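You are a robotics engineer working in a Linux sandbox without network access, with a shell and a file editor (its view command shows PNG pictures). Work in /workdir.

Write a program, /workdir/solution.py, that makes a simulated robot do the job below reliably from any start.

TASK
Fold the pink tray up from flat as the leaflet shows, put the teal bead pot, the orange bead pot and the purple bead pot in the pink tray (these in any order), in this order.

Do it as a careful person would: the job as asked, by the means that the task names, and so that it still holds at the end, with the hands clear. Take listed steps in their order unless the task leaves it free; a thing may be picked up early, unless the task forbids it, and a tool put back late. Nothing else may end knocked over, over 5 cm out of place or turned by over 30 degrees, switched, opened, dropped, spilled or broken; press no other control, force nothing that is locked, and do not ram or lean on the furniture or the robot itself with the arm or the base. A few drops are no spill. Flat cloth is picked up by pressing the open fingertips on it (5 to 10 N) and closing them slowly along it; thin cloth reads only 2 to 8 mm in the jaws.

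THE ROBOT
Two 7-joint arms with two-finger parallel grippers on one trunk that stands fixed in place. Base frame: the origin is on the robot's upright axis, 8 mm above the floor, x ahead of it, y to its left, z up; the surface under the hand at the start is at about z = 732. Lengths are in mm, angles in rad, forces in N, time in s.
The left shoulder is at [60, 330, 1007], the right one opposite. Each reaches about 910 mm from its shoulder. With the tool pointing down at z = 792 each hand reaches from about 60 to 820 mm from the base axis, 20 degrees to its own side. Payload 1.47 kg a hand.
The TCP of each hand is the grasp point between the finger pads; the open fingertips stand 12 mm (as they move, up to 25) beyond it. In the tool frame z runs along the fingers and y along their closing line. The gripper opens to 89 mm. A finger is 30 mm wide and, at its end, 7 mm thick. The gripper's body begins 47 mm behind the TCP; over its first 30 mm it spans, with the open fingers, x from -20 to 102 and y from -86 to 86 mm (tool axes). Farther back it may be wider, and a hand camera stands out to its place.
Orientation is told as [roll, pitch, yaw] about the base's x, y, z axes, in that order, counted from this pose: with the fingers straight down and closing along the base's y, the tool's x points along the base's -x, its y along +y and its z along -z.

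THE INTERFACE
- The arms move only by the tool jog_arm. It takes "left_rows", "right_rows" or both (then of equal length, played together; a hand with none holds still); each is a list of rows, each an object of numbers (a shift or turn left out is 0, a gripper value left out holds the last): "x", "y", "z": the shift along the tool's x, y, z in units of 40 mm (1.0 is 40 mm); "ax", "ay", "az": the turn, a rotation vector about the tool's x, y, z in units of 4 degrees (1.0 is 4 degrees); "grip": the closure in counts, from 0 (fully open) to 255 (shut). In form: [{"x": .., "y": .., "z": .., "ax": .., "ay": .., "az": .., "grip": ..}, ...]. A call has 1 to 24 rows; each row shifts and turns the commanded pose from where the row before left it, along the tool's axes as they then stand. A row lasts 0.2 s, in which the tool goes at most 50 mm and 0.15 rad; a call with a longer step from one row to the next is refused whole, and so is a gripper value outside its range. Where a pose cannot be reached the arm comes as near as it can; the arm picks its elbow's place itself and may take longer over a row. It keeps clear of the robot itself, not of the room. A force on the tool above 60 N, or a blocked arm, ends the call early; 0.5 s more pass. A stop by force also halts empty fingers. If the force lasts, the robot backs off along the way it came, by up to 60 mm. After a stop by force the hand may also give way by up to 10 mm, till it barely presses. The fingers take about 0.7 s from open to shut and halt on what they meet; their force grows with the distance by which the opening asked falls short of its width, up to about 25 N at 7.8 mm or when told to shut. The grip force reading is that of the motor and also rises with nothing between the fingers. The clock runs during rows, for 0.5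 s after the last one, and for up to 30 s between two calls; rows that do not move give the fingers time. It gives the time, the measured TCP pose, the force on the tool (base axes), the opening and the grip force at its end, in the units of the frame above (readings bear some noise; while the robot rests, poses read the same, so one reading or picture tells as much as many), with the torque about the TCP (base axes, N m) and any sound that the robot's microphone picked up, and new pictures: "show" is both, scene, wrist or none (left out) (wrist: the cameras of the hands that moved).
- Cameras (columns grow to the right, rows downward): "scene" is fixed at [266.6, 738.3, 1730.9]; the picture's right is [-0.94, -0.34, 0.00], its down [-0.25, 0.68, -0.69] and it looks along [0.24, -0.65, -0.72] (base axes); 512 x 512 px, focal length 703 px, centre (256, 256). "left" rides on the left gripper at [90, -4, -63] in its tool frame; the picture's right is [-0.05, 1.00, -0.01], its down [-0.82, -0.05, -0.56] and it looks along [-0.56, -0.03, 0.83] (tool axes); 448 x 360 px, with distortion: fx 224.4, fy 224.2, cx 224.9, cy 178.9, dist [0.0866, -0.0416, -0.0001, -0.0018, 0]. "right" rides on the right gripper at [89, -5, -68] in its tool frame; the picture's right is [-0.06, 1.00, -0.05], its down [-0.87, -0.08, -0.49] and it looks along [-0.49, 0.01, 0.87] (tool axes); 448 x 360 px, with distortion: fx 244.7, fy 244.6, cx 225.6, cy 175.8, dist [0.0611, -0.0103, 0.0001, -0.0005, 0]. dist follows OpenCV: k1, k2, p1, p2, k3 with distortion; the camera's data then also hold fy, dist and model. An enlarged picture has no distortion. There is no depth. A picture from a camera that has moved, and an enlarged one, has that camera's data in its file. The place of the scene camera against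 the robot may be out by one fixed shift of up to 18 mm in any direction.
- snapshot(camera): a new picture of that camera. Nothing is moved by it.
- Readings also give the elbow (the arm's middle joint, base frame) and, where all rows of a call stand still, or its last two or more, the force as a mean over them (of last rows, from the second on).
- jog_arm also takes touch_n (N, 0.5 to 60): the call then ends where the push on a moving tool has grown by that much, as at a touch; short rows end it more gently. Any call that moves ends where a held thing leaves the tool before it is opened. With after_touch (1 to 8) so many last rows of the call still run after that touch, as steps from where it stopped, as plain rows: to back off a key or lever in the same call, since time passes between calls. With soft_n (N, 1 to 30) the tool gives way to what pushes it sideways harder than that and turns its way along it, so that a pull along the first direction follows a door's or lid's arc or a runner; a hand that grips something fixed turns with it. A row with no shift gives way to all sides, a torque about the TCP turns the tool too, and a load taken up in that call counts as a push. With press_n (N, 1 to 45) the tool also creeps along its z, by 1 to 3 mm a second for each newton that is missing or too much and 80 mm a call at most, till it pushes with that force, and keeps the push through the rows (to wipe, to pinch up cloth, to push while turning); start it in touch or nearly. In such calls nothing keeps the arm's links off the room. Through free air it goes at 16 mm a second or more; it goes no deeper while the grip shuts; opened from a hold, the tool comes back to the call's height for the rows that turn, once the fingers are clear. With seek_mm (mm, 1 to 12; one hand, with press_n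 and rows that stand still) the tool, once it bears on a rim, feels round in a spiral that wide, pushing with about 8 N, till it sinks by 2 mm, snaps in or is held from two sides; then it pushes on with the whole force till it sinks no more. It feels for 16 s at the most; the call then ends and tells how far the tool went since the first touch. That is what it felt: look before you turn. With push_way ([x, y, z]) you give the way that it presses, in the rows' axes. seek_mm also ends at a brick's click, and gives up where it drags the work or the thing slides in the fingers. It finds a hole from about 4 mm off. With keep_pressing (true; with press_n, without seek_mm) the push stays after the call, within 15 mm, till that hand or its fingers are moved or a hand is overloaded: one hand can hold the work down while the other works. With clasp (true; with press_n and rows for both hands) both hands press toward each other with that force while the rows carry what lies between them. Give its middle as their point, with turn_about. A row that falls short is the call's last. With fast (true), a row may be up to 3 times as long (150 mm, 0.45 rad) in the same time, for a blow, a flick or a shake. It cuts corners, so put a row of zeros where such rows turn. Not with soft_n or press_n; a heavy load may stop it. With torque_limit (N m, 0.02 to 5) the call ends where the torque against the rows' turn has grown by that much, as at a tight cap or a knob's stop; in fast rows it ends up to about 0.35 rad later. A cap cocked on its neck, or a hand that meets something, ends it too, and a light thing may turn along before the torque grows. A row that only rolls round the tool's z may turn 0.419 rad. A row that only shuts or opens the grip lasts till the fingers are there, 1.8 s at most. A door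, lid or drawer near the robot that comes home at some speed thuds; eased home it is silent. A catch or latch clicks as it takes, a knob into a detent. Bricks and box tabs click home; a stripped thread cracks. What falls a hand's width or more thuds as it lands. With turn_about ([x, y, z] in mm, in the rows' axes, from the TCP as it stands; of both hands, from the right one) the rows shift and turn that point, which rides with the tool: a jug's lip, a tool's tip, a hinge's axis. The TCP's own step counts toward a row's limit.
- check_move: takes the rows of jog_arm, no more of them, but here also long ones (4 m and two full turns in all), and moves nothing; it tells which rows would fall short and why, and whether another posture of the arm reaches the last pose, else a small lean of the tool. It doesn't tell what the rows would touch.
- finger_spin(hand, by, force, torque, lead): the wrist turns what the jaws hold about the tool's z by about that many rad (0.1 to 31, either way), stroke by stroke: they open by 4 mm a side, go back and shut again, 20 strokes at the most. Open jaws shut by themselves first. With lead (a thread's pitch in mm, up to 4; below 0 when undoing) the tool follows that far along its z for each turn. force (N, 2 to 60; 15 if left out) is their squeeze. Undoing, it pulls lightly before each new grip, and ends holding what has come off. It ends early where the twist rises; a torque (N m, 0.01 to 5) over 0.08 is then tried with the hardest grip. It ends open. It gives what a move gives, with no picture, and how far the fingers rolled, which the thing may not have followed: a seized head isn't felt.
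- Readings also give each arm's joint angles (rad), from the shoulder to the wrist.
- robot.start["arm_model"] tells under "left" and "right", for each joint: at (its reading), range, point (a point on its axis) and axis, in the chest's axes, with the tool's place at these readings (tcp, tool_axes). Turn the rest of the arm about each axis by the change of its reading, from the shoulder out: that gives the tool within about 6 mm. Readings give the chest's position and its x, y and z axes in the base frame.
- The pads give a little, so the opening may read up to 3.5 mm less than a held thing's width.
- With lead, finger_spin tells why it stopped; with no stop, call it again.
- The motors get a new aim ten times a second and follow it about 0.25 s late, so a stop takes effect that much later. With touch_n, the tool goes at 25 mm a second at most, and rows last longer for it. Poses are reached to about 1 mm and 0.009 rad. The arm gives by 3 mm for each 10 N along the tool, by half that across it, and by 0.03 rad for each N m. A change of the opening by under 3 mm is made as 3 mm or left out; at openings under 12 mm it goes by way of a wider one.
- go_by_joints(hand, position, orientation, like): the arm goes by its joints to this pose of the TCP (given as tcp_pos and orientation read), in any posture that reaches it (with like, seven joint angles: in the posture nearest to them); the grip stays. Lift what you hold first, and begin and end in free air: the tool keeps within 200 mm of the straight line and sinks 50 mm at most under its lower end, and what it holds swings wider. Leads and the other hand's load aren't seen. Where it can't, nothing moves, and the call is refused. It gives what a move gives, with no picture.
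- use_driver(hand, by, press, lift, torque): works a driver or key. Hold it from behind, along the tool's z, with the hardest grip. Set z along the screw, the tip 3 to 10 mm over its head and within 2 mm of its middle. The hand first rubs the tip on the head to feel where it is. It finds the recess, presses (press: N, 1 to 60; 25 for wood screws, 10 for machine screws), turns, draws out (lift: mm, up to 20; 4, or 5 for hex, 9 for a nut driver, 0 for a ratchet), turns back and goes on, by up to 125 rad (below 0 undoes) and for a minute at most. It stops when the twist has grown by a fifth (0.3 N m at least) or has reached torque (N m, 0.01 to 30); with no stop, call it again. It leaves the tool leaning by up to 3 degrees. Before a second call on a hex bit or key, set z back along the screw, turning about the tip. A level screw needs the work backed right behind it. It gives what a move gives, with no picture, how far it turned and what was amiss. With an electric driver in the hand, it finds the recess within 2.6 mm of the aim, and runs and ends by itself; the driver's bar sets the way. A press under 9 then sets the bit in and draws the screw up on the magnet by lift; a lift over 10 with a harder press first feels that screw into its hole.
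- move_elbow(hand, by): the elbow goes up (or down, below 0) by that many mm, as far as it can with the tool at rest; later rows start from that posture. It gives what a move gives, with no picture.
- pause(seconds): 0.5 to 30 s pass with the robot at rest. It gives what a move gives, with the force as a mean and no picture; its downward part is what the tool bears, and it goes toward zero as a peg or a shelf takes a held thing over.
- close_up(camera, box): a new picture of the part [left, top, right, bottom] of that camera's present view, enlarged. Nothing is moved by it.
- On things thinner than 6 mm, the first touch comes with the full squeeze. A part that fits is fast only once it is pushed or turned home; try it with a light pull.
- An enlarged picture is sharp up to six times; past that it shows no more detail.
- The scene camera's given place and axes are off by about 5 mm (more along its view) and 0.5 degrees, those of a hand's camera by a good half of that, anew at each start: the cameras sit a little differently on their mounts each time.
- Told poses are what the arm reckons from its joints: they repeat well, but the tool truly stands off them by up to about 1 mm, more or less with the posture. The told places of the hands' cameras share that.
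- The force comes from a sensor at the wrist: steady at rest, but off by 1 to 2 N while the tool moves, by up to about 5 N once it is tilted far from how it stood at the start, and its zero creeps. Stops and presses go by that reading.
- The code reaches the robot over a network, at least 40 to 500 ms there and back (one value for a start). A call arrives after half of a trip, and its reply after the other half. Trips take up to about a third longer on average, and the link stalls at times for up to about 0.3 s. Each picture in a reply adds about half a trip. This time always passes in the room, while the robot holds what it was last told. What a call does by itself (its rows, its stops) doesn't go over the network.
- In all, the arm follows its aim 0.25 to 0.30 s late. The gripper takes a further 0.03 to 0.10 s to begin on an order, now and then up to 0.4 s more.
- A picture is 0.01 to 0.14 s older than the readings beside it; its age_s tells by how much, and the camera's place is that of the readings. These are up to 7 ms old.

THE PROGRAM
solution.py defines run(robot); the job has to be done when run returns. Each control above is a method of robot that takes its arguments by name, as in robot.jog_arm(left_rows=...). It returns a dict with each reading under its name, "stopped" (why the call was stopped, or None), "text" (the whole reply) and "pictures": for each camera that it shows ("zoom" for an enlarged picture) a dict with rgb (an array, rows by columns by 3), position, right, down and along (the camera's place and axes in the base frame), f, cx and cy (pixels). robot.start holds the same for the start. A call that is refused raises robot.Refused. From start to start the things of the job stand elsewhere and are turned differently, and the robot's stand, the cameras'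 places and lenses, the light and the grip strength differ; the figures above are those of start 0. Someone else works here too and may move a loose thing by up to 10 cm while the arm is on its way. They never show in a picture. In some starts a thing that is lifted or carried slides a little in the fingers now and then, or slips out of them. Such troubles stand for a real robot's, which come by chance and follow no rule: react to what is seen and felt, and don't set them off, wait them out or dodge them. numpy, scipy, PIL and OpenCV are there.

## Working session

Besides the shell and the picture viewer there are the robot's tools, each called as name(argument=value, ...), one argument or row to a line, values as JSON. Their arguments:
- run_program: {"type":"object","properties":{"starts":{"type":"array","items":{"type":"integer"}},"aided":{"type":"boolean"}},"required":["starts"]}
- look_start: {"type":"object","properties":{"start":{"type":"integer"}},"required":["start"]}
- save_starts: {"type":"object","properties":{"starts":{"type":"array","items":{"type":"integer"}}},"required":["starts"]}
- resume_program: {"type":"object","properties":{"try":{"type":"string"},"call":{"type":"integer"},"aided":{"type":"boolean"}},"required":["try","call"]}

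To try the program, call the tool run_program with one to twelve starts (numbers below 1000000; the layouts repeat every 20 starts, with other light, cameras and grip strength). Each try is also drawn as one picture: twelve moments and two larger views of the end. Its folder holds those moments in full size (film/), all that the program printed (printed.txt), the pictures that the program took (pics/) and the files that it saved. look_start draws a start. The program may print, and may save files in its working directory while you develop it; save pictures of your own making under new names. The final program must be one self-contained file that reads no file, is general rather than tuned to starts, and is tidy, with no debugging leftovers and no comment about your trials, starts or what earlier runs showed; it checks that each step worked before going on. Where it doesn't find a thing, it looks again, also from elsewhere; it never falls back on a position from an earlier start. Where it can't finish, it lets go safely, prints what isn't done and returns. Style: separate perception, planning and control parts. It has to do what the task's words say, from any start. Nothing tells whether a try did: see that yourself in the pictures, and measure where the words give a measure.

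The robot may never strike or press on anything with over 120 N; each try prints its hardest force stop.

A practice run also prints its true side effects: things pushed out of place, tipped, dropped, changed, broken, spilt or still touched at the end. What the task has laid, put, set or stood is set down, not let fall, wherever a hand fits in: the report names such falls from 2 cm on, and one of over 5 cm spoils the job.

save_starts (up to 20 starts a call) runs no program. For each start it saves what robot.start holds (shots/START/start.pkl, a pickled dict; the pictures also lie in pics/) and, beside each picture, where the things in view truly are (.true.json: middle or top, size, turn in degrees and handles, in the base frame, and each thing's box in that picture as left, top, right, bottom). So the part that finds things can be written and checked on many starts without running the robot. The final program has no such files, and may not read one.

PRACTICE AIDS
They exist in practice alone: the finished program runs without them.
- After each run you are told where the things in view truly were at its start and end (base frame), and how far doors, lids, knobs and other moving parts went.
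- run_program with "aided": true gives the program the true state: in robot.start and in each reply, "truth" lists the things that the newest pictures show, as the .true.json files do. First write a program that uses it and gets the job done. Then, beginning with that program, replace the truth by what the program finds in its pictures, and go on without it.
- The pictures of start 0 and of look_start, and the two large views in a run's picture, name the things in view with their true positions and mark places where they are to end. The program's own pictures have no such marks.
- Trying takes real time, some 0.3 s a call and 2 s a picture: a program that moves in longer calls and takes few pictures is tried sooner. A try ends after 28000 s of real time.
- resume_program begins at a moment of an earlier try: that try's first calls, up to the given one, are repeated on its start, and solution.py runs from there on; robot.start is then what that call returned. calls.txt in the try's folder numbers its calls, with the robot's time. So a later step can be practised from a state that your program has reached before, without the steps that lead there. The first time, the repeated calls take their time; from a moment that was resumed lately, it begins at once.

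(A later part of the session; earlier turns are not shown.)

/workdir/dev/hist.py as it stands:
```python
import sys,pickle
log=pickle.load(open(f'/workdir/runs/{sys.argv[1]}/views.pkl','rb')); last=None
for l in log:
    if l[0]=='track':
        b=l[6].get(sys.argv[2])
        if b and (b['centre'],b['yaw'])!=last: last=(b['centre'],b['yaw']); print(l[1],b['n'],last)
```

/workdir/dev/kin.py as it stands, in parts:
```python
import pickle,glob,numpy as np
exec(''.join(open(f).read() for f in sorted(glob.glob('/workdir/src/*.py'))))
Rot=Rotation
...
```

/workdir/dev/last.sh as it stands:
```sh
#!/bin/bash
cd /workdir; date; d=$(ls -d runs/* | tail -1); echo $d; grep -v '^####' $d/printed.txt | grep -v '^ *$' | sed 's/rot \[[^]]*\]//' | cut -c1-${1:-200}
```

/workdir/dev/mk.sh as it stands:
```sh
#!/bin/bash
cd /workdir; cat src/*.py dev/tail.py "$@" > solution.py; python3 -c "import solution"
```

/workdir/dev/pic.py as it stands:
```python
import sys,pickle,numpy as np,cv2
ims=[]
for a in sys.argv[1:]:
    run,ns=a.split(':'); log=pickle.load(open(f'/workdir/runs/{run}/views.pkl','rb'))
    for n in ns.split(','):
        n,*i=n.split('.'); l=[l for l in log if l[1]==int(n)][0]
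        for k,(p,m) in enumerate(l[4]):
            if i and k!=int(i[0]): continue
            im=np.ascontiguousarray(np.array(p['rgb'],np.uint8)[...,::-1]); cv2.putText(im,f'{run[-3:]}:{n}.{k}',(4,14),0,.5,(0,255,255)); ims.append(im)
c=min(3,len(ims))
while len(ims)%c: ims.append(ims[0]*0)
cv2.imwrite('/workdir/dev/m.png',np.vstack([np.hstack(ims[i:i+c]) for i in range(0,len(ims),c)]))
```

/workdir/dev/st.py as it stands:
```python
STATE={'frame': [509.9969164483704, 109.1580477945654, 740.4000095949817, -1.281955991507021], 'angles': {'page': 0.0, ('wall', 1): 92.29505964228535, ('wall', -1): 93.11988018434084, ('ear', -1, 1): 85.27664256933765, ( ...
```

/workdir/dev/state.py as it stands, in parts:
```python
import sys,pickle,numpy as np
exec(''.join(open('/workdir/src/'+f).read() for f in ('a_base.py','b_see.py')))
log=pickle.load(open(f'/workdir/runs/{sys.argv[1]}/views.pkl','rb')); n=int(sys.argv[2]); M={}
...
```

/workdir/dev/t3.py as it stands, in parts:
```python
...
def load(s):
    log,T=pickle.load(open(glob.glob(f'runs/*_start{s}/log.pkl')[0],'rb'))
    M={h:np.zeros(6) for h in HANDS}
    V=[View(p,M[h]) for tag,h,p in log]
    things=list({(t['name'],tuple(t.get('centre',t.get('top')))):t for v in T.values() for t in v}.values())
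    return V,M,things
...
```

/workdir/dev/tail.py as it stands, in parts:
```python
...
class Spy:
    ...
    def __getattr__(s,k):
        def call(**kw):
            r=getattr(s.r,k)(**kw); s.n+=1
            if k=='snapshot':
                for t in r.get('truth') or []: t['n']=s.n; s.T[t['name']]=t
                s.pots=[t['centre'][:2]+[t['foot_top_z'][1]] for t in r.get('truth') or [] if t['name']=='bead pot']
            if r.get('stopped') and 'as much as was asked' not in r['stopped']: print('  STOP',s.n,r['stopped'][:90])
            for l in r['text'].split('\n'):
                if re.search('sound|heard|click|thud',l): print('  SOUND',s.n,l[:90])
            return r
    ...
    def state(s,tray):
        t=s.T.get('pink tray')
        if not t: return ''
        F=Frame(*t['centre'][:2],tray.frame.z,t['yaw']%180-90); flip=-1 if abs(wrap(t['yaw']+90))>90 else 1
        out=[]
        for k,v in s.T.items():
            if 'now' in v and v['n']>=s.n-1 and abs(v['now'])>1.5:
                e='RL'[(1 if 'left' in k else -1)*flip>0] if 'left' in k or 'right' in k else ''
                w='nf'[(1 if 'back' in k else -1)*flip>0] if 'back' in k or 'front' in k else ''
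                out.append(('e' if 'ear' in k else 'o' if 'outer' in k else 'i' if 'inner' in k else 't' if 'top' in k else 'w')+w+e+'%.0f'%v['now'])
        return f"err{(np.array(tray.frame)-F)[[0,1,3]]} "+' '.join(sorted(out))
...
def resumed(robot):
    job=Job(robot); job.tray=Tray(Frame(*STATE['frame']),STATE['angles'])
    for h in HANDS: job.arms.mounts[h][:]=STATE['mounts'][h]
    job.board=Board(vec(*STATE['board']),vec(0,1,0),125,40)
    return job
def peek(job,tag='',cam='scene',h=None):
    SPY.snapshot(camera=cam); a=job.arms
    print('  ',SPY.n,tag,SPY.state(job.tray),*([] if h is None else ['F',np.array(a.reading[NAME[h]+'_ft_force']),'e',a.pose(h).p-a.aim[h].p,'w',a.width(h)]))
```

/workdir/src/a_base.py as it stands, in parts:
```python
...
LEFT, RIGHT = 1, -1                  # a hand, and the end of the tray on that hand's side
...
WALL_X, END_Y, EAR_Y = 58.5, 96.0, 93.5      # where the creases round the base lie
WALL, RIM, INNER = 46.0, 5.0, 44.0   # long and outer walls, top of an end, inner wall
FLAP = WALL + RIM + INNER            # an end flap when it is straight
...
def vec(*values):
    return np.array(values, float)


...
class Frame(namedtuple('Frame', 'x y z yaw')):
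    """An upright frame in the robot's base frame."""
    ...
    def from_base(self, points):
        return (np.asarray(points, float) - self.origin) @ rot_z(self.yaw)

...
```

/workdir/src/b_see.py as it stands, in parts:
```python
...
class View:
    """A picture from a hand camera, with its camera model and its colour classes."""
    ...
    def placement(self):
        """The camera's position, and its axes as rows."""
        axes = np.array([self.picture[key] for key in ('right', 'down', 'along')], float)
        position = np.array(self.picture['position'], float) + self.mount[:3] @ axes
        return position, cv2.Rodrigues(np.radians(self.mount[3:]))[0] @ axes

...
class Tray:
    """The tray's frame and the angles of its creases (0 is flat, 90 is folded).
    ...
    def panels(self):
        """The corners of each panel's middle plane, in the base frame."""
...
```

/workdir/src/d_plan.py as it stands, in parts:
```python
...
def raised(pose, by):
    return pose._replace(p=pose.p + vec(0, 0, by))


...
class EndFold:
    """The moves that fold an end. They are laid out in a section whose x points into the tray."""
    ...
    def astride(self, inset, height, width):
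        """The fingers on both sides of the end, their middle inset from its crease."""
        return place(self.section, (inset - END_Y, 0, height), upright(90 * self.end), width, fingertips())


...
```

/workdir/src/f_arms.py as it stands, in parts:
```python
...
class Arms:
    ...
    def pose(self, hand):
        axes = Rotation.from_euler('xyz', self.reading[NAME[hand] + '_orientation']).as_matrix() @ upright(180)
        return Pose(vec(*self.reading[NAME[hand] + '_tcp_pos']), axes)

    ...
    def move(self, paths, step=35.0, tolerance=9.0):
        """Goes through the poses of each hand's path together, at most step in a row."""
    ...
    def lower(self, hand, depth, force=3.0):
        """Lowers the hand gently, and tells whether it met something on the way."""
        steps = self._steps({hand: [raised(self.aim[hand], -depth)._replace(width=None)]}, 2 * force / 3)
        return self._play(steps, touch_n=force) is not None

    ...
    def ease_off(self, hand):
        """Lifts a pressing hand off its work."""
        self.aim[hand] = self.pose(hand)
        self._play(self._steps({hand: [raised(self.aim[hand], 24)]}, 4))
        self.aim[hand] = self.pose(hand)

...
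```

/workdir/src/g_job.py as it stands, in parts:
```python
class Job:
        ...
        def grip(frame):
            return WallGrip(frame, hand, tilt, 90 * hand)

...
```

View /workdir/runs/055_start116/z.png

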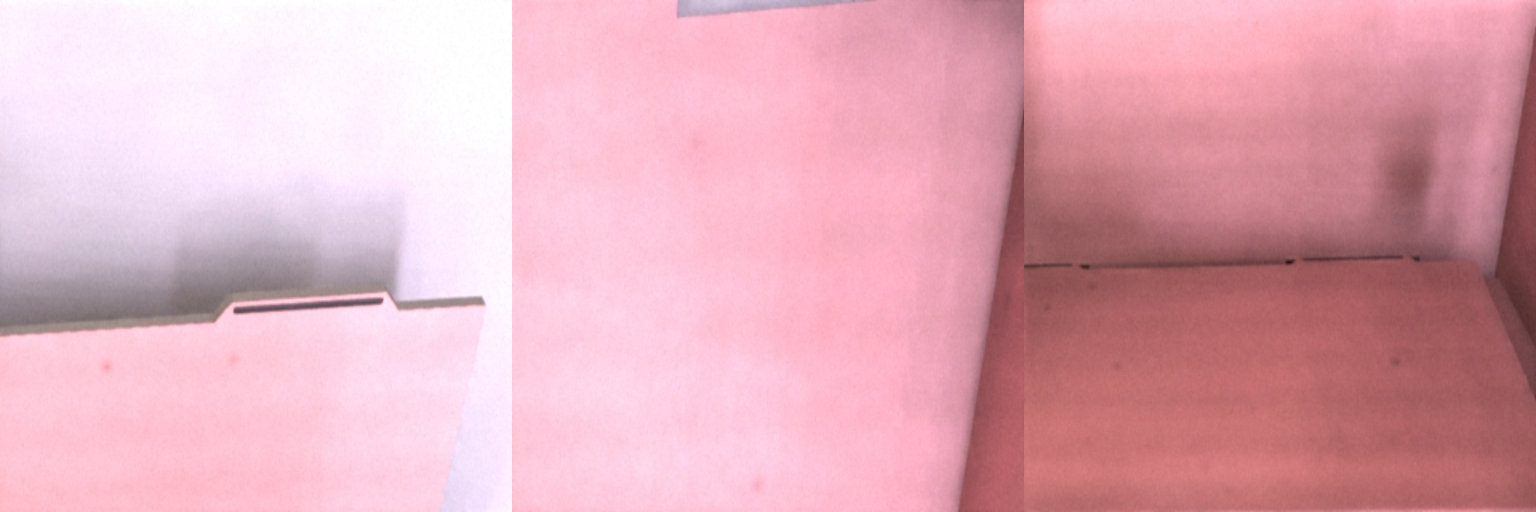

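```bash
cd /workdir && cat > dev/t8.py <<'EOF'
import json,glob,numpy as np,collections,pickle
D=collections.defaultdict(list)
for f in glob.glob('shots/*/pics/000_scene.true.json'):
    d=json.load(open(f)); d=d if isinstance(d,list) else d.get('things',d); T={t['name']:t for t in d}
    for part in('outer wall','wall top','inner wall'):
        a,b=T.get('pink tray left '+part),T.get('pink tray right '+part)
        if a and b:
            for k in('pivot','centre'): D[part,k].append(np.linalg.norm(np.subtract(a[k],b[k]))/2)
for k,v in D.items(): print(k,len(v),round(np.mean(v),2),round(np.std(v),2))
for r in ('047_start103','051_start106','051_start111','051_start115','051_start116','051_start107'):
    log=pickle.load(open(f'runs/{r}/views.pkl','rb')); T=[l[6] for l in log if l[0]=='track']
    for t in (T[0],T[-1]):
        p=t['pink tray']; print(r,p['centre'][2],p['tilt'],p['foot_top_z'],[(t[k]['now'],t[k]['pivot'][2]) for k in t if 'wall top' in k or 'inner' in k or 'outer' in k])
exec(''.join(open('/workdir/src/'+f).read() for f in ('a_base.py','b_see.py')))
fr,shots=pickle.load(open('runs/055_start116/shots.pkl','rb')); fr=Frame(*fr)
p,m=shots[0]; v=View(p,m); pos,ax=v.placement(); s=np.array(p['rgb']).shape[1]/512
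tr=Tray(fr,{('outer',1):12,('roll',1):3.5}); c=tr.panels()['inner',1]; n=np.cross(c[1]-c[0],c[2]-c[1]); n/=np.linalg.norm(n); u=(c[1]-c[0])/112; w=np.cross(n,u)
for name,px in dict(root0=(218,322),tip0=(233,303),tip1=(385,291),root1=(398,309),corner=(484,304),bar0=(234,311),bar1=(383,300),bartop=(300,302.5),barbot=(300,309.5)).items():
    d=np.array([(px[0]*s-p['cx'])/p['f'],(px[1]*s-p['cy'])/p['f'],1])@ax; q=pos+d*((c[0]-pos)@n)/(d@n)
    print(name,np.round([(q-(c[0]+c[1])/2)@u,(q-c[0])@w],2))
EOF
python3 dev/t8.py
```

```text
('outer wall', 'pivot') 26 95.76 0.19
('outer wall', 'centre') 26 118.94 0.23
('wall top', 'pivot') 16 141.88 0.2
('wall top', 'centre') 16 144.27 0.19
('inner wall', 'pivot') 9 146.63 0.22
('inner wall', 'centre') 9 169.17 0.16
047_start103 744.0 0 [743.0, 745.0] [(0.0, 744.0), (-0.0, 744.0), (-0.0, 744.0), (-0.0, 744.0)]
047_start103 744.0 0 [743.0, 745.0] [(89.4, 744.0), (82.6, 790.0), (96.5, 791.0), (89.3, 744.0), (85.8, 790.0), (93.2, 791.0)]
051_start106 742.0 0 [741.0, 743.0] [(0.0, 742.0), (-0.0, 742.0), (-0.0, 742.0), (-0.0, 742.0), (-0.0, 742.0), (0.0, 742.0)]
051_start106 742.0 0 [741.0, 743.0] [(89.5, 742.0), (77.9, 788.0), (101.1, 789.0), (100.3, 789.0), (78.7, 788.0), (89.4, 742.0)]
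051_start111 733.0 0 [732.0, 734.0] [(0.0, 733.0), (-0.0, 733.0), (-0.0, 733.0), (0.0, 733.0), (-0.0, 733.0)]
051_start111 733.0 0 [732.0, 734.0] [(89.4, 733.0), (79.7, 779.0), (99.3, 780.0), (89.4, 733.0), (83.7, 779.0), (95.4, 779.0)]
051_start115 734.0 0 [733.0, 735.0] [(0.0, 734.0), (-0.0, 734.0), (-0.0, 734.0), (0.0, 734.0), (-0.0, 734.0)]
051_start115 734.0 0 [733.0, 735.0] [(89.5, 734.0), (76.9, 780.0), (102.1, 782.0), (89.4, 734.0), (81.6, 780.0), (97.4, 781.0)]
051_start116 741.0 0 [740.0, 742.0] [(0.1, 741.0), (0.0, 741.0), (-0.1, 741.0), (0.0, 741.0), (0.0, 741.0), (0.0, 741.0)]
051_start116 741.0 0 [740.0, 742.0] [(100.8, 788.0), (78.2, 787.0), (89.5, 741.0), (98.6, 788.0), (89.4, 741.0), (80.4, 787.0)]
051_start107 736.0 0 [735.0, 737.0] [(-0.0, 736.0), (-0.0, 736.0), (0.0, 736.0), (-0.0, 736.0), (-0.0, 736.0), (0.0, 736.0)]
051_start107 736.0 0 [735.0, 737.0] [(67.0, 785.0), (59.7, 782.0), (82.6, 736.0), (100.0, 783.0), (78.9, 782.0), (89.4, 736.0)]
root0 [20.51 34.82]
tip0 [22.22 37.53]
tip1 [42.03 38.29]
root1 [44.43 35.61]
corner [55.63 35.8 ]
bar0 [22.5  36.35]
bar1 [42.1  37.02]
bartop [31.15 37.18]
barbot [31.34 36.15]
```

```bash
cd /workdir && grep -h SOUND runs/*/printed.txt | cut -c10- | sed 's/^[0-9]* //' | sort | uniq -c | sort -rn | head; cat > dev/x5.py <<'EOF'
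def main(robot):
    job=resumed(robot); a=job.arms; end=RIGHT
    st=SPY.state; SPY.state=lambda t:' '.join(x for x in st(t).split(' ') if 'L' not in x and 'e' not in x)
    pk=lambda t:peek(job,t,'right',end)
    fr=job.tray.frame; fold=EndFold(fr,end)
    a.ease_off(LEFT); pk('Loff')
    a.move({end: [fold.astride(6, 53, 0)]}, step=10)
    print(a.lower(end,12,3),fr.from_base(a.pose(end).p)-vec(0,0,24.7)); pk('touch')
    for i in range(5):
        a.move({end:[raised(a.aim[end],-3)]},step=2,tolerance=30); pk('p')
    print([k for k in a.reading if not k.startswith(('left','right'))])
    a.move({end:[raised(a.aim[end],24)]},step=4,tolerance=20); pk('off')
    robot.pause(seconds=20); pk('wait')
    a.move({end: [fold.astride(3, 60, 24),fold.astride(3, 60, 24),fold.astride(3, 6, 24)]}, step=10); a.grip(end,0); pk('sq')
    a.grip(end,24); pk('op')
EOF
dev/mk.sh dev/st.py dev/x5.py
```

```text
(no output)
```

resume_program(
  try="054_start116",
  call=333,
  aided=true,
)

```text
start 116: the program ran to its end; ended at 687 s after 25 calls; force stops 0; side effects: bead pot board was pushed out of place; the hand isn't clear of gift tray; picture: runs/056_start116/film.png
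truly, at the start (base frame, mm): pink tray middle [614.0, 21.0, 741.0], turned -115.0 degrees; bead pot middle [545.0, -324.0, 769.0], turned -20.0 degrees; pink tray inside top [618.0, 19.0, 742.0], turned -115.0 degrees; bead pot middle [523.0, -244.0, 770.0], turned 79.0 degrees; bead pot middle [531.0, -166.0, 771.0], turned -35.0 degrees; pink tray front wall middle [540.0, 55.0, 741.0], turned to -0.0 degrees (shut 90.0, open 0.0); pink tray left front ear middle [591.0, 162.0, 741.0], turned to 0.0 degrees (shut 90.0, open 0.0); pink tray right front ear middle [492.0, -53.0, 741.0], turned to -0.0 degrees (shut 90.0, open 0.0); pink tray left outer wall middle [664.0, 129.0, 741.0], turned to 0.0 degrees (shut 90.0, open 0.0); pot board middle [536.0, -242.0, 747.0], turned 4.0 degrees; pink tray right outer wall middle [564.0, -87.0, 741.0], turned to -0.1 degrees (shut 90.0, open 0.0); pink tray left wall top middle [674.0, 152.0, 741.0], turned to 0.0 degrees (shut 90.0, open 0.0); pink tray right inner wall middle [543.0, -133.0, 741.0], turned to 0.1 degrees (shut 90.0, open 0.0); pink tray right wall top middle [554.0, -110.0, 741.0], turned to 0.0 degrees (shut 90.0, open 0.0); pink tray left inner wall middle [685.0, 175.0, 741.0], turned to 0.0 degrees (shut 90.0, open 0.0); pink tray back wall middle [688.0, -13.0, 741.0], turned to -0.0 degrees (shut 90.0, open 0.0)
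truly, at the end (base frame, mm): pink tray middle [510.0, 110.0, 741.0], turned -91.0 degrees; pink tray inside top [514.0, 110.0, 742.0], turned -91.0 degrees; pink tray right outer wall middle [509.0, 14.0, 764.0], turned to 89.4 degrees (shut 90.0, open 0.0); pink tray right inner wall middle [509.0, 18.0, 764.0], turned to 85.0 degrees (shut 90.0, open 0.0); pink tray right wall top middle [509.0, 16.0, 787.0], turned to 95.5 degrees (shut 90.0, open 0.0); pink tray right front ear middle [474.0, 17.0, 764.0], turned to 89.5 degrees (shut 90.0, open 0.0); pink tray right back ear middle [543.0, 15.0, 764.0], turned to 89.5 degrees (shut 90.0, open 0.0); pink tray left front ear middle [477.0, 211.0, 764.0], turned to 74.1 degrees (shut 90.0, open 0.0); pink tray left back ear middle [548.0, 210.0, 764.0], turned to 73.5 degrees (shut 90.0, open 0.0); pink tray left outer wall middle [513.0, 228.0, 746.0], turned to 12.3 degrees (shut 90.0, open 0.0); pink tray left wall top middle [513.0, 253.0, 752.0], turned to 6.2 degrees (shut 90.0, open 0.0); pink tray left inner wall middle [514.0, 276.0, 760.0], turned to 1.2 degrees (shut 90.0, open 0.0); pink tray front wall middle [451.0, 111.0, 764.0], turned to 86.6 degrees (shut 90.0, open 0.0); pink tray back wall middle [570.0, 109.0, 764.0], turned to 86.6 degrees (shut 90.0, open 0.0); pot board middle [601.0, -209.0, 746.0], turned -24.0 degrees; gift tray leaflet middle [891.0, 152.0, 873.0], turned -82.0 degrees
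truly, parts that move: pink tray front wall turns from 90 (shut) to 0 (open) degrees: -0 at the start, -0 to 91.7 on the way, 86.6 at the end; pink tray left front ear turns from 90 (shut) to 0 (open) degrees: 0 at the start, 0 to 84.6 on the way, 74.1 at the end; pink tray right front ear turns from 90 (shut) to 0 (open) degrees: -0 at the start, -0 to 90.2 on the way, 89.5 at the end; pink tray left outer wall turns from 90 (shut) to 0 (open) degrees: 0 at the start, 0 to 12.3 on the way, 12.3 at the end; pink tray right outer wall turns from 90 (shut) to 0 (open) degrees: -0.1 at the start, -0.1 to 90.7 on the way, 89.4 at the end; pink tray left wall top turns from 90 (shut) to 0 (open) degrees: 0 at the start, 0 to 6.3 on the way, 6.2 at the end; pink tray right inner wall turns from 90 (shut) to 0 (open) degrees: 0.1 at the start, 0.1 to 104.2 on the way, 85 at the end; pink tray right wall top turns from 90 (shut) to 0 (open) degrees: 0 at the start, 0 to 95.7 on the way, 95.5 at the end
```

```bash
cd /workdir && dev/last.sh
```

```text
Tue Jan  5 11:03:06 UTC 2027
runs/056_start116
  STOP 1 stopped in row 5 (left hand): the held thing left the tool; the commanded pose is now the 
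   3 Loff  -0.8 -0.3] iR98 oR89 tR80 wf84 wn84 F [ 0.4 -0.1  0.2] e [ 0.2  0.  -0.2] w 0.0
True [ -0.1 -89.7  48.6]
   6 touch  -0.8 -0.3] iR97 oR89 tR82 wf84 wn84 F [ 0.4 -0.3  1.5] e [0. 0. 0.] w 0.0
   8 p  -0.8 -0.3] iR94 oR89 tR84 wf84 wn84 F [-0.9 -1.   5.6] e [0.3 0.4 2.7] w 0.0
  SOUND 9 heard: click, click
   10 p  -0.8 -0.3] iR91 oR90 tR88 wf86 wn86 F [-2.2 -0.2  8.6] e [0.4 1.  5.2] w 0.0
   12 p  -0.8 -0.3] iR91 oR91 tR89 wf87 wn87 F [-3.2 -1.6 13.2] e [0.7 1.6 7.9] w 0.0
   14 p  -0.8 -0.3] iR85 oR91 tR95 wf87 wn87 F [-4.8 -3.3 17.9] e [ 1.   1.9 10.4] w 0.0
   16 p  -1.8 -0.3] iR85 oR91 tR96 wf87 wn87 F [-5.6 -4.1 21.5] e [ 1.8  2.2 13.2] w 0.0
['stopped', 'text', 'time_s', 'chest position', 'chest axes', 'truth', 'pictures']
   18 off   0.2 -0.3] iR85 oR89 tR96 wf87 wn87 F [0.5 0.  0.5] e [ 0.3 -0.3  0.2] w 0.0
   20 wait   0.2 -0.3] iR85 oR89 tR96 wf87 wn87 F [0.5 0.  0.5] e [ 0.3 -0.3  0.2] w 0.0
   22 grip -1 6.3
   23 sq  -0.8 -0.3] iR85 oR90 tR96 wf87 wn87 F [ 0.  -0.4  0.6] e [-0.  -0.2 -0.2] w 6.3
   25 op  -0.8 -0.3] iR85 oR89 tR96 wf87 wn87 F [ 0.3 -0.4  0.5] e [-0.  -0.2 -0.2] w 24.3
```

```bash
cd /workdir && cat > dev/x5.py <<'EOF'
def main(robot):
    job=resumed(robot); a=job.arms; end=RIGHT
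    st=SPY.state; SPY.state=lambda t:' '.join(x for x in st(t).split(']')[1].split(' ') if 'L' not in x and 'e' not in x)
    pk=lambda t:peek(job,t,'right',end)
    fr=job.tray.frame; fold=EndFold(fr,end)
    a.ease_off(LEFT)
    a.move({end: [fold.astride(6, 53, 0)]}, step=10)
    a.lower(end,12,3); top=a.aim[end]
    for d in (3,4.5,6,8,10,12,15):
        a.move({end:[raised(top,-d)]},step=2,tolerance=30); pk(f'p{d}')
        a.move({end:[raised(top,5)]},step=3,tolerance=30); pk('   off')
EOF
dev/mk.sh dev/st.py dev/x5.py
```

```text
(no output)
```

resume_program(
  try="054_start116",
  call=333,
  aided=true,
)

```text
start 116: the program ran to its end; ended at 682 s after 32 calls; force stops 0; side effects: bead pot board was pushed out of place; picture: runs/057_start116/film.png
truly, at the start (base frame, mm): pink tray middle [614.0, 21.0, 741.0], turned -115.0 degrees; bead pot middle [545.0, -324.0, 769.0], turned -20.0 degrees; pink tray inside top [618.0, 19.0, 742.0], turned -115.0 degrees; bead pot middle [523.0, -244.0, 770.0], turned 79.0 degrees; bead pot middle [531.0, -166.0, 771.0], turned -35.0 degrees; pink tray front wall middle [540.0, 55.0, 741.0], turned to -0.0 degrees (shut 90.0, open 0.0); pink tray left front ear middle [591.0, 162.0, 741.0], turned to 0.0 degrees (shut 90.0, open 0.0); pink tray right front ear middle [492.0, -53.0, 741.0], turned to -0.0 degrees (shut 90.0, open 0.0); pink tray left outer wall middle [664.0, 129.0, 741.0], turned to 0.0 degrees (shut 90.0, open 0.0); pot board middle [536.0, -242.0, 747.0], turned 4.0 degrees; pink tray right outer wall middle [564.0, -87.0, 741.0], turned to -0.1 degrees (shut 90.0, open 0.0); pink tray left wall top middle [674.0, 152.0, 741.0], turned to 0.0 degrees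 (shut 90.0, open 0.0); pink tray right inner wall middle [543.0, -133.0, 741.0], turned to 0.1 degrees (shut 90.0, open 0.0); pink tray right wall top middle [554.0, -110.0, 741.0], turned to 0.0 degrees (shut 90.0, open 0.0); pink tray left inner wall middle [685.0, 175.0, 741.0], turned to 0.0 degrees (shut 90.0, open 0.0); pink tray back wall middle [688.0, -13.0, 741.0], turned to -0.0 degrees (shut 90.0, open 0.0)
truly, at the end (base frame, mm): pink tray middle [510.0, 107.0, 741.0], turned -91.0 degrees; pink tray inside top [514.0, 107.0, 742.0], turned -91.0 degrees; pink tray right wall top middle [507.0, 13.0, 787.0], turned to 95.6 degrees (shut 90.0, open 0.0); pink tray right inner wall middle [507.0, 16.0, 764.0], turned to 84.9 degrees (shut 90.0, open 0.0); pink tray right outer wall middle [507.0, 11.0, 764.0], turned to 89.4 degrees (shut 90.0, open 0.0); pink tray right front ear middle [473.0, 14.0, 764.0], turned to 89.5 degrees (shut 90.0, open 0.0); pink tray right back ear middle [542.0, 13.0, 764.0], turned to 89.5 degrees (shut 90.0, open 0.0); pink tray left front ear middle [477.0, 208.0, 764.0], turned to 74.2 degrees (shut 90.0, open 0.0); pink tray left back ear middle [548.0, 207.0, 764.0], turned to 73.6 degrees (shut 90.0, open 0.0); pink tray left outer wall middle [513.0, 225.0, 746.0], turned to 12.3 degrees (shut 90.0, open 0.0); pink tray left wall top middle [513.0, 250.0, 752.0], turned to 6.2 degrees (shut 90.0, open 0.0); pink tray left inner wall middle [514.0, 274.0, 760.0], turned to 1.3 degrees (shut 90.0, open 0.0); pink tray front wall middle [450.0, 109.0, 764.0], turned to 86.7 degrees (shut 90.0, open 0.0); pink tray back wall middle [569.0, 106.0, 764.0], turned to 86.8 degrees (shut 90.0, open 0.0); pot board middle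 [601.0, -209.0, 746.0], turned -24.0 degrees; gift tray leaflet middle [891.0, 152.0, 873.0], turned -82.0 degrees
truly, parts that move: pink tray front wall turns from 90 (shut) to 0 (open) degrees: -0 at the start, -0 to 91.7 on the way, 86.7 at the end; pink tray left front ear turns from 90 (shut) to 0 (open) degrees: 0 at the start, 0 to 84.6 on the way, 74.2 at the end; pink tray right front ear turns from 90 (shut) to 0 (open) degrees: -0 at the start, -0 to 90.2 on the way, 89.5 at the end; pink tray left outer wall turns from 90 (shut) to 0 (open) degrees: 0 at the start, 0 to 12.3 on the way, 12.3 at the end; pink tray right outer wall turns from 90 (shut) to 0 (open) degrees: -0.1 at the start, -0.1 to 90.7 on the way, 89.4 at the end; pink tray left wall top turns from 90 (shut) to 0 (open) degrees: 0 at the start, 0 to 6.3 on the way, 6.2 at the end; pink tray right inner wall turns from 90 (shut) to 0 (open) degrees: 0.1 at the start, 0.1 to 104.2 on the way, 84.9 at the end; pink tray right wall top turns from 90 (shut) to 0 (open) degrees: 0 at the start, 0 to 95.6 on the way, 95.6 at the end
```

```bash
cd /workdir && dev/last.sh
```

```text
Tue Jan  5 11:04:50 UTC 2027
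runs/057_start116
  STOP 1 stopped in row 6 (left hand): the held thing left the tool; the commanded pose is now the 
   6 p3  iR95 oR89 tR84 wf84 wn84 F [ 0.5 -0.1  4.6] e [0.4 0.1 2.7] w 0.0
   8    off  iR94 oR89 tR85 wf84 wn84 F [ 0.5 -0.1  0.1] e [ 0.2 -0.3  0. ] w 0.0
   10 p4.5  iR91 oR90 tR88 wf84 wn84 F [-1.2 -1.5  7. ] e [0.4 0.5 3.8] w 0.0
  SOUND 11 heard: click, click
   12    off  iR91 oR89 tR88 wf87 wn87 F [ 0.4 -0.2  0.4] e [ 0.6 -0.1 -0.4] w 0.0
   14 p6  iR91 oR90 tR88 wf87 wn87 F [-1.  -0.7  8.2] e [0.5 0.8 5.1] w 0.0
   16    off  iR91 oR89 tR88 wf87 wn87 F [ 0.3 -0.2  0.4] e [ 0.2 -0.6  0.1] w 0.0
   18 p8  iR91 oR91 tR88 wf87 wn87 F [-3.  -1.8 11.6] e [1.1 1.1 6.7] w 0.0
   20    off  iR91 oR89 tR88 wf87 wn87 F [ 0.5 -0.3  0.6] e [ 0.3 -0.2  0.1] w 0.0
   22 p10  iR91 oR91 tR90 wf87 wn87 F [-3.8 -2.7 14.4] e [1.3 1.5 8.5] w 0.0
   24    off  iR91 oR89 tR90 wf87 wn87 F [ 0.1 -0.4  0.1] e [ 0.4 -0.2 -0.2] w 0.0
   26 p12  iR86 oR91 tR94 wf87 wn87 F [-3.9 -3.8 17.5] e [1.4 1.5 9.9] w 0.0
   28    off  iR86 oR89 tR94 wf87 wn87 F [ 0.4 -0.3  0.4] e [ 0.4 -0.1 -0.6] w 0.0
   30 p15  iR85 oR91 tR96 wf87 wn87 F [-4.4 -4.1 20.4] e [ 2.3  1.9 12.4] w 0.0
   32    off  iR85 oR89 tR96 wf87 wn87 F [ 0.3 -0.2  0.2] e [ 0.5 -0.9 -0.4] w 0.0
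```

```bash
cd /workdir && grep -v '^ *$' runs/052_start112/printed.txt | sed -n '/fold_ears -1/,$p' | cut -c1-200; echo; grep -v '^ *$' runs/052_start116/printed.txt | sed -n '1,/crease_wall/p' | cut -c1-200; python3 dev/hist.py 052_start116 'pot board'; python3 dev/pic.py 052_start116:$(grep -m4 ' see ' runs/052_start116/printed.txt | tail -1 | awk '{print $1}')
```

```text
146 fold_ears -1
146 take_wall 1 6
   148 see [460.2 112.7   2.2] 1.00 wn87 wf65 | err[-0.8 -0.3  0.2] efL74 enL74 wf65 wn86
   153 grip 1 2.0
   161 see [458.6 111.3   2.1] 1.00 wn72 enR-0 efR1 | err[-1.4 -0.7  0.1] efL74 enL74 wf85 wn70
   171 see [458.8 111.9   2.2] 1.00 wn66 enR86 efR87 | err[-1.2 -1.1  0.2] efL74 efR74 enL74 enR74 wf85 wn65
171 raise_end -1
   173 see [458.7 112.1   2.2] 1.00 oR-1 | err[-1.3 -0.9  0.2] efL74 efR74 enL74 enR74 wf85 wn65
   184 see [460.3 112.6   1.9] 1.00 oR-1 | err[-1.7 -0.4 -0.1] efL74 efR74 enL73 enR74 wf86 wn65
   195 see [460.8 112.9   2. ] 0.98 oR41 | err[-1.2 -0.1 -0. ] efL74 efR77 enL73 enR74 tR28 wf86 wn65
195 raise_end 1
195 take_wall -1 6
   197 see [461.7 113.    1.9] 0.98 wn65 wf87 | err[-0.3  0.  -0.1] efL74 efR77 enL73 enR74 tR28 wf86 wn65
   202 grip -1 2.0
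   210 see [461.8 112.5   1.8] 0.98 oL1 | err[ 0.8  0.5 -0.2] efL74 efR74 enL73 enR74 oR22 tR28 wf71 wn86
   221 see [462.5 112.4   1.8] 0.97 oL44 | err[ 1.5  0.4 -0.2] efL74 efR74 enL76 enR74 oR22 tL31 tR28 wf69 wn86
221 square_walls
   224 see [460.7 111.6   1.2] 0.94 wn92 wf66 | err[-1.3 -0.4 -0.8] efL74 efR74 enL75 enR73 oR10 tL31 tR28 wf69 wn89
   229 feel_level 1 8.8
   237 see [461.5 108.9   1.3] 0.91 wn92 wf95 | err[ 0.5 -2.1 -0.7] efL72 efR74 enL77 enR74 tL31 tR28 wf92 wn92
   239 see [461.4 112.7   1.3] 0.94 oR14 | err[ 0.4  1.7 -0.7] efL72 efR74 enL77 enR74 tL31 tR28 wf92 wn92
239 roll_end -1
   251 grip -1 0.0
   257 see [461.8 109.6   1.1] 0.94 oR1 rR19 | err[ 0.8 -1.4 -0.9] efL73 efR56 enL78 enR57 tL31 tR38 wf92 wn92
257 roll_end -1
   269 grip -1 0.0
   275 see [462.4  79.7   1.2] 0.95 oR-0 rR77 | err[  1.4 -31.3  -0.8] efL73 efR53 enL78 enR54 tL31 tR38 wf92 wn92
275 roll_end -1
   285 grip -1 5.1
   291 see [463.3  76.4   1.3] 0.95 oR-6 rR76 | err[  1.3 -34.6  -0.7] efL73 efR59 enL78 enR59 tL31 tR29 wf92 wn92
291 roll_end -1
   301 grip -1 3.1
Stopped: the right end does not stay locked. Not done: roll the ends over and lock them; put the pots in.
  STOP 306 stopped in row 2 (left hand): the held thing left the tool; the commanded pose is now the 

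   14 see [611.7  17.7 -24.5] 0.98  | err[-2.3 -3.3  0.5] 
   17 feel_level 1 21.7
17 survey
   35 see [616.9  22.8 -24.8] 0.94  | err[2.9 1.8 0.2] 
   35 see [617.3  20.4 -25. ] 0.97  | err[ 3.3 -0.6 -0. ] 
   35 board (array([ 534.4, -240.2]), array([-0.1,  1. ]), 130, 44) [536.0, -242.0, 747.0]
35 free_blank
35 slide_blank
   41 see [615.2  21.1 -24.6] 0.92  | err[1.2 0.1 0.4] 
   44 feel_level -1 5.6
   46 feel_level 1 6.6
   54 see [609.   94.6 -24.3] 0.95  | err[ 1.   0.6 -0.3] 
   65 board (array([ 536.9, -183.4]), array([-0.1,  1. ]), 130, 39) [536.0, -185.0, 747.0]
   71 feel_level 1 6.6
   85 board (array([ 537.4, -238. ]), array([-0.1,  1. ]), 130, 39) [537.0, -240.0, 747.0]
85 slide_blank
   91 see [608.6  49.  -23. ] 0.98  | err[0.6 0.  0. ] 
   97 see [608.1  48.2 -22.9] 0.97  | err[ 0.1 -0.8  0.1] 
   100 feel_level -1 6.0
   102 feel_level 1 6.5
   111 see [552.  110.2  -0.4] 0.98  | err[ 1.   0.2 -0.4] 
111 turn_page
   117 see [551.2 108.6  -0.4] 1.00  | err[ 0.2 -1.4 -0.4] 
   120 feel_level 1 6.4
   123 feel_level -1 5.8
   134 see [564.5 108.7  -1. ] 0.97 p29 | err[-6.5 -1.3  0. ] iR-2 tR-2 wf28
   139 grip -1 2.1
145 crease_wall -1 90 105
14 10 ([536.0, -242.0, 747.0], 4.0)
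54 54 ([536.0, -185.0, 747.0], 7.0)
91 85 ([537.0, -240.0, 747.0], 5.0)
```

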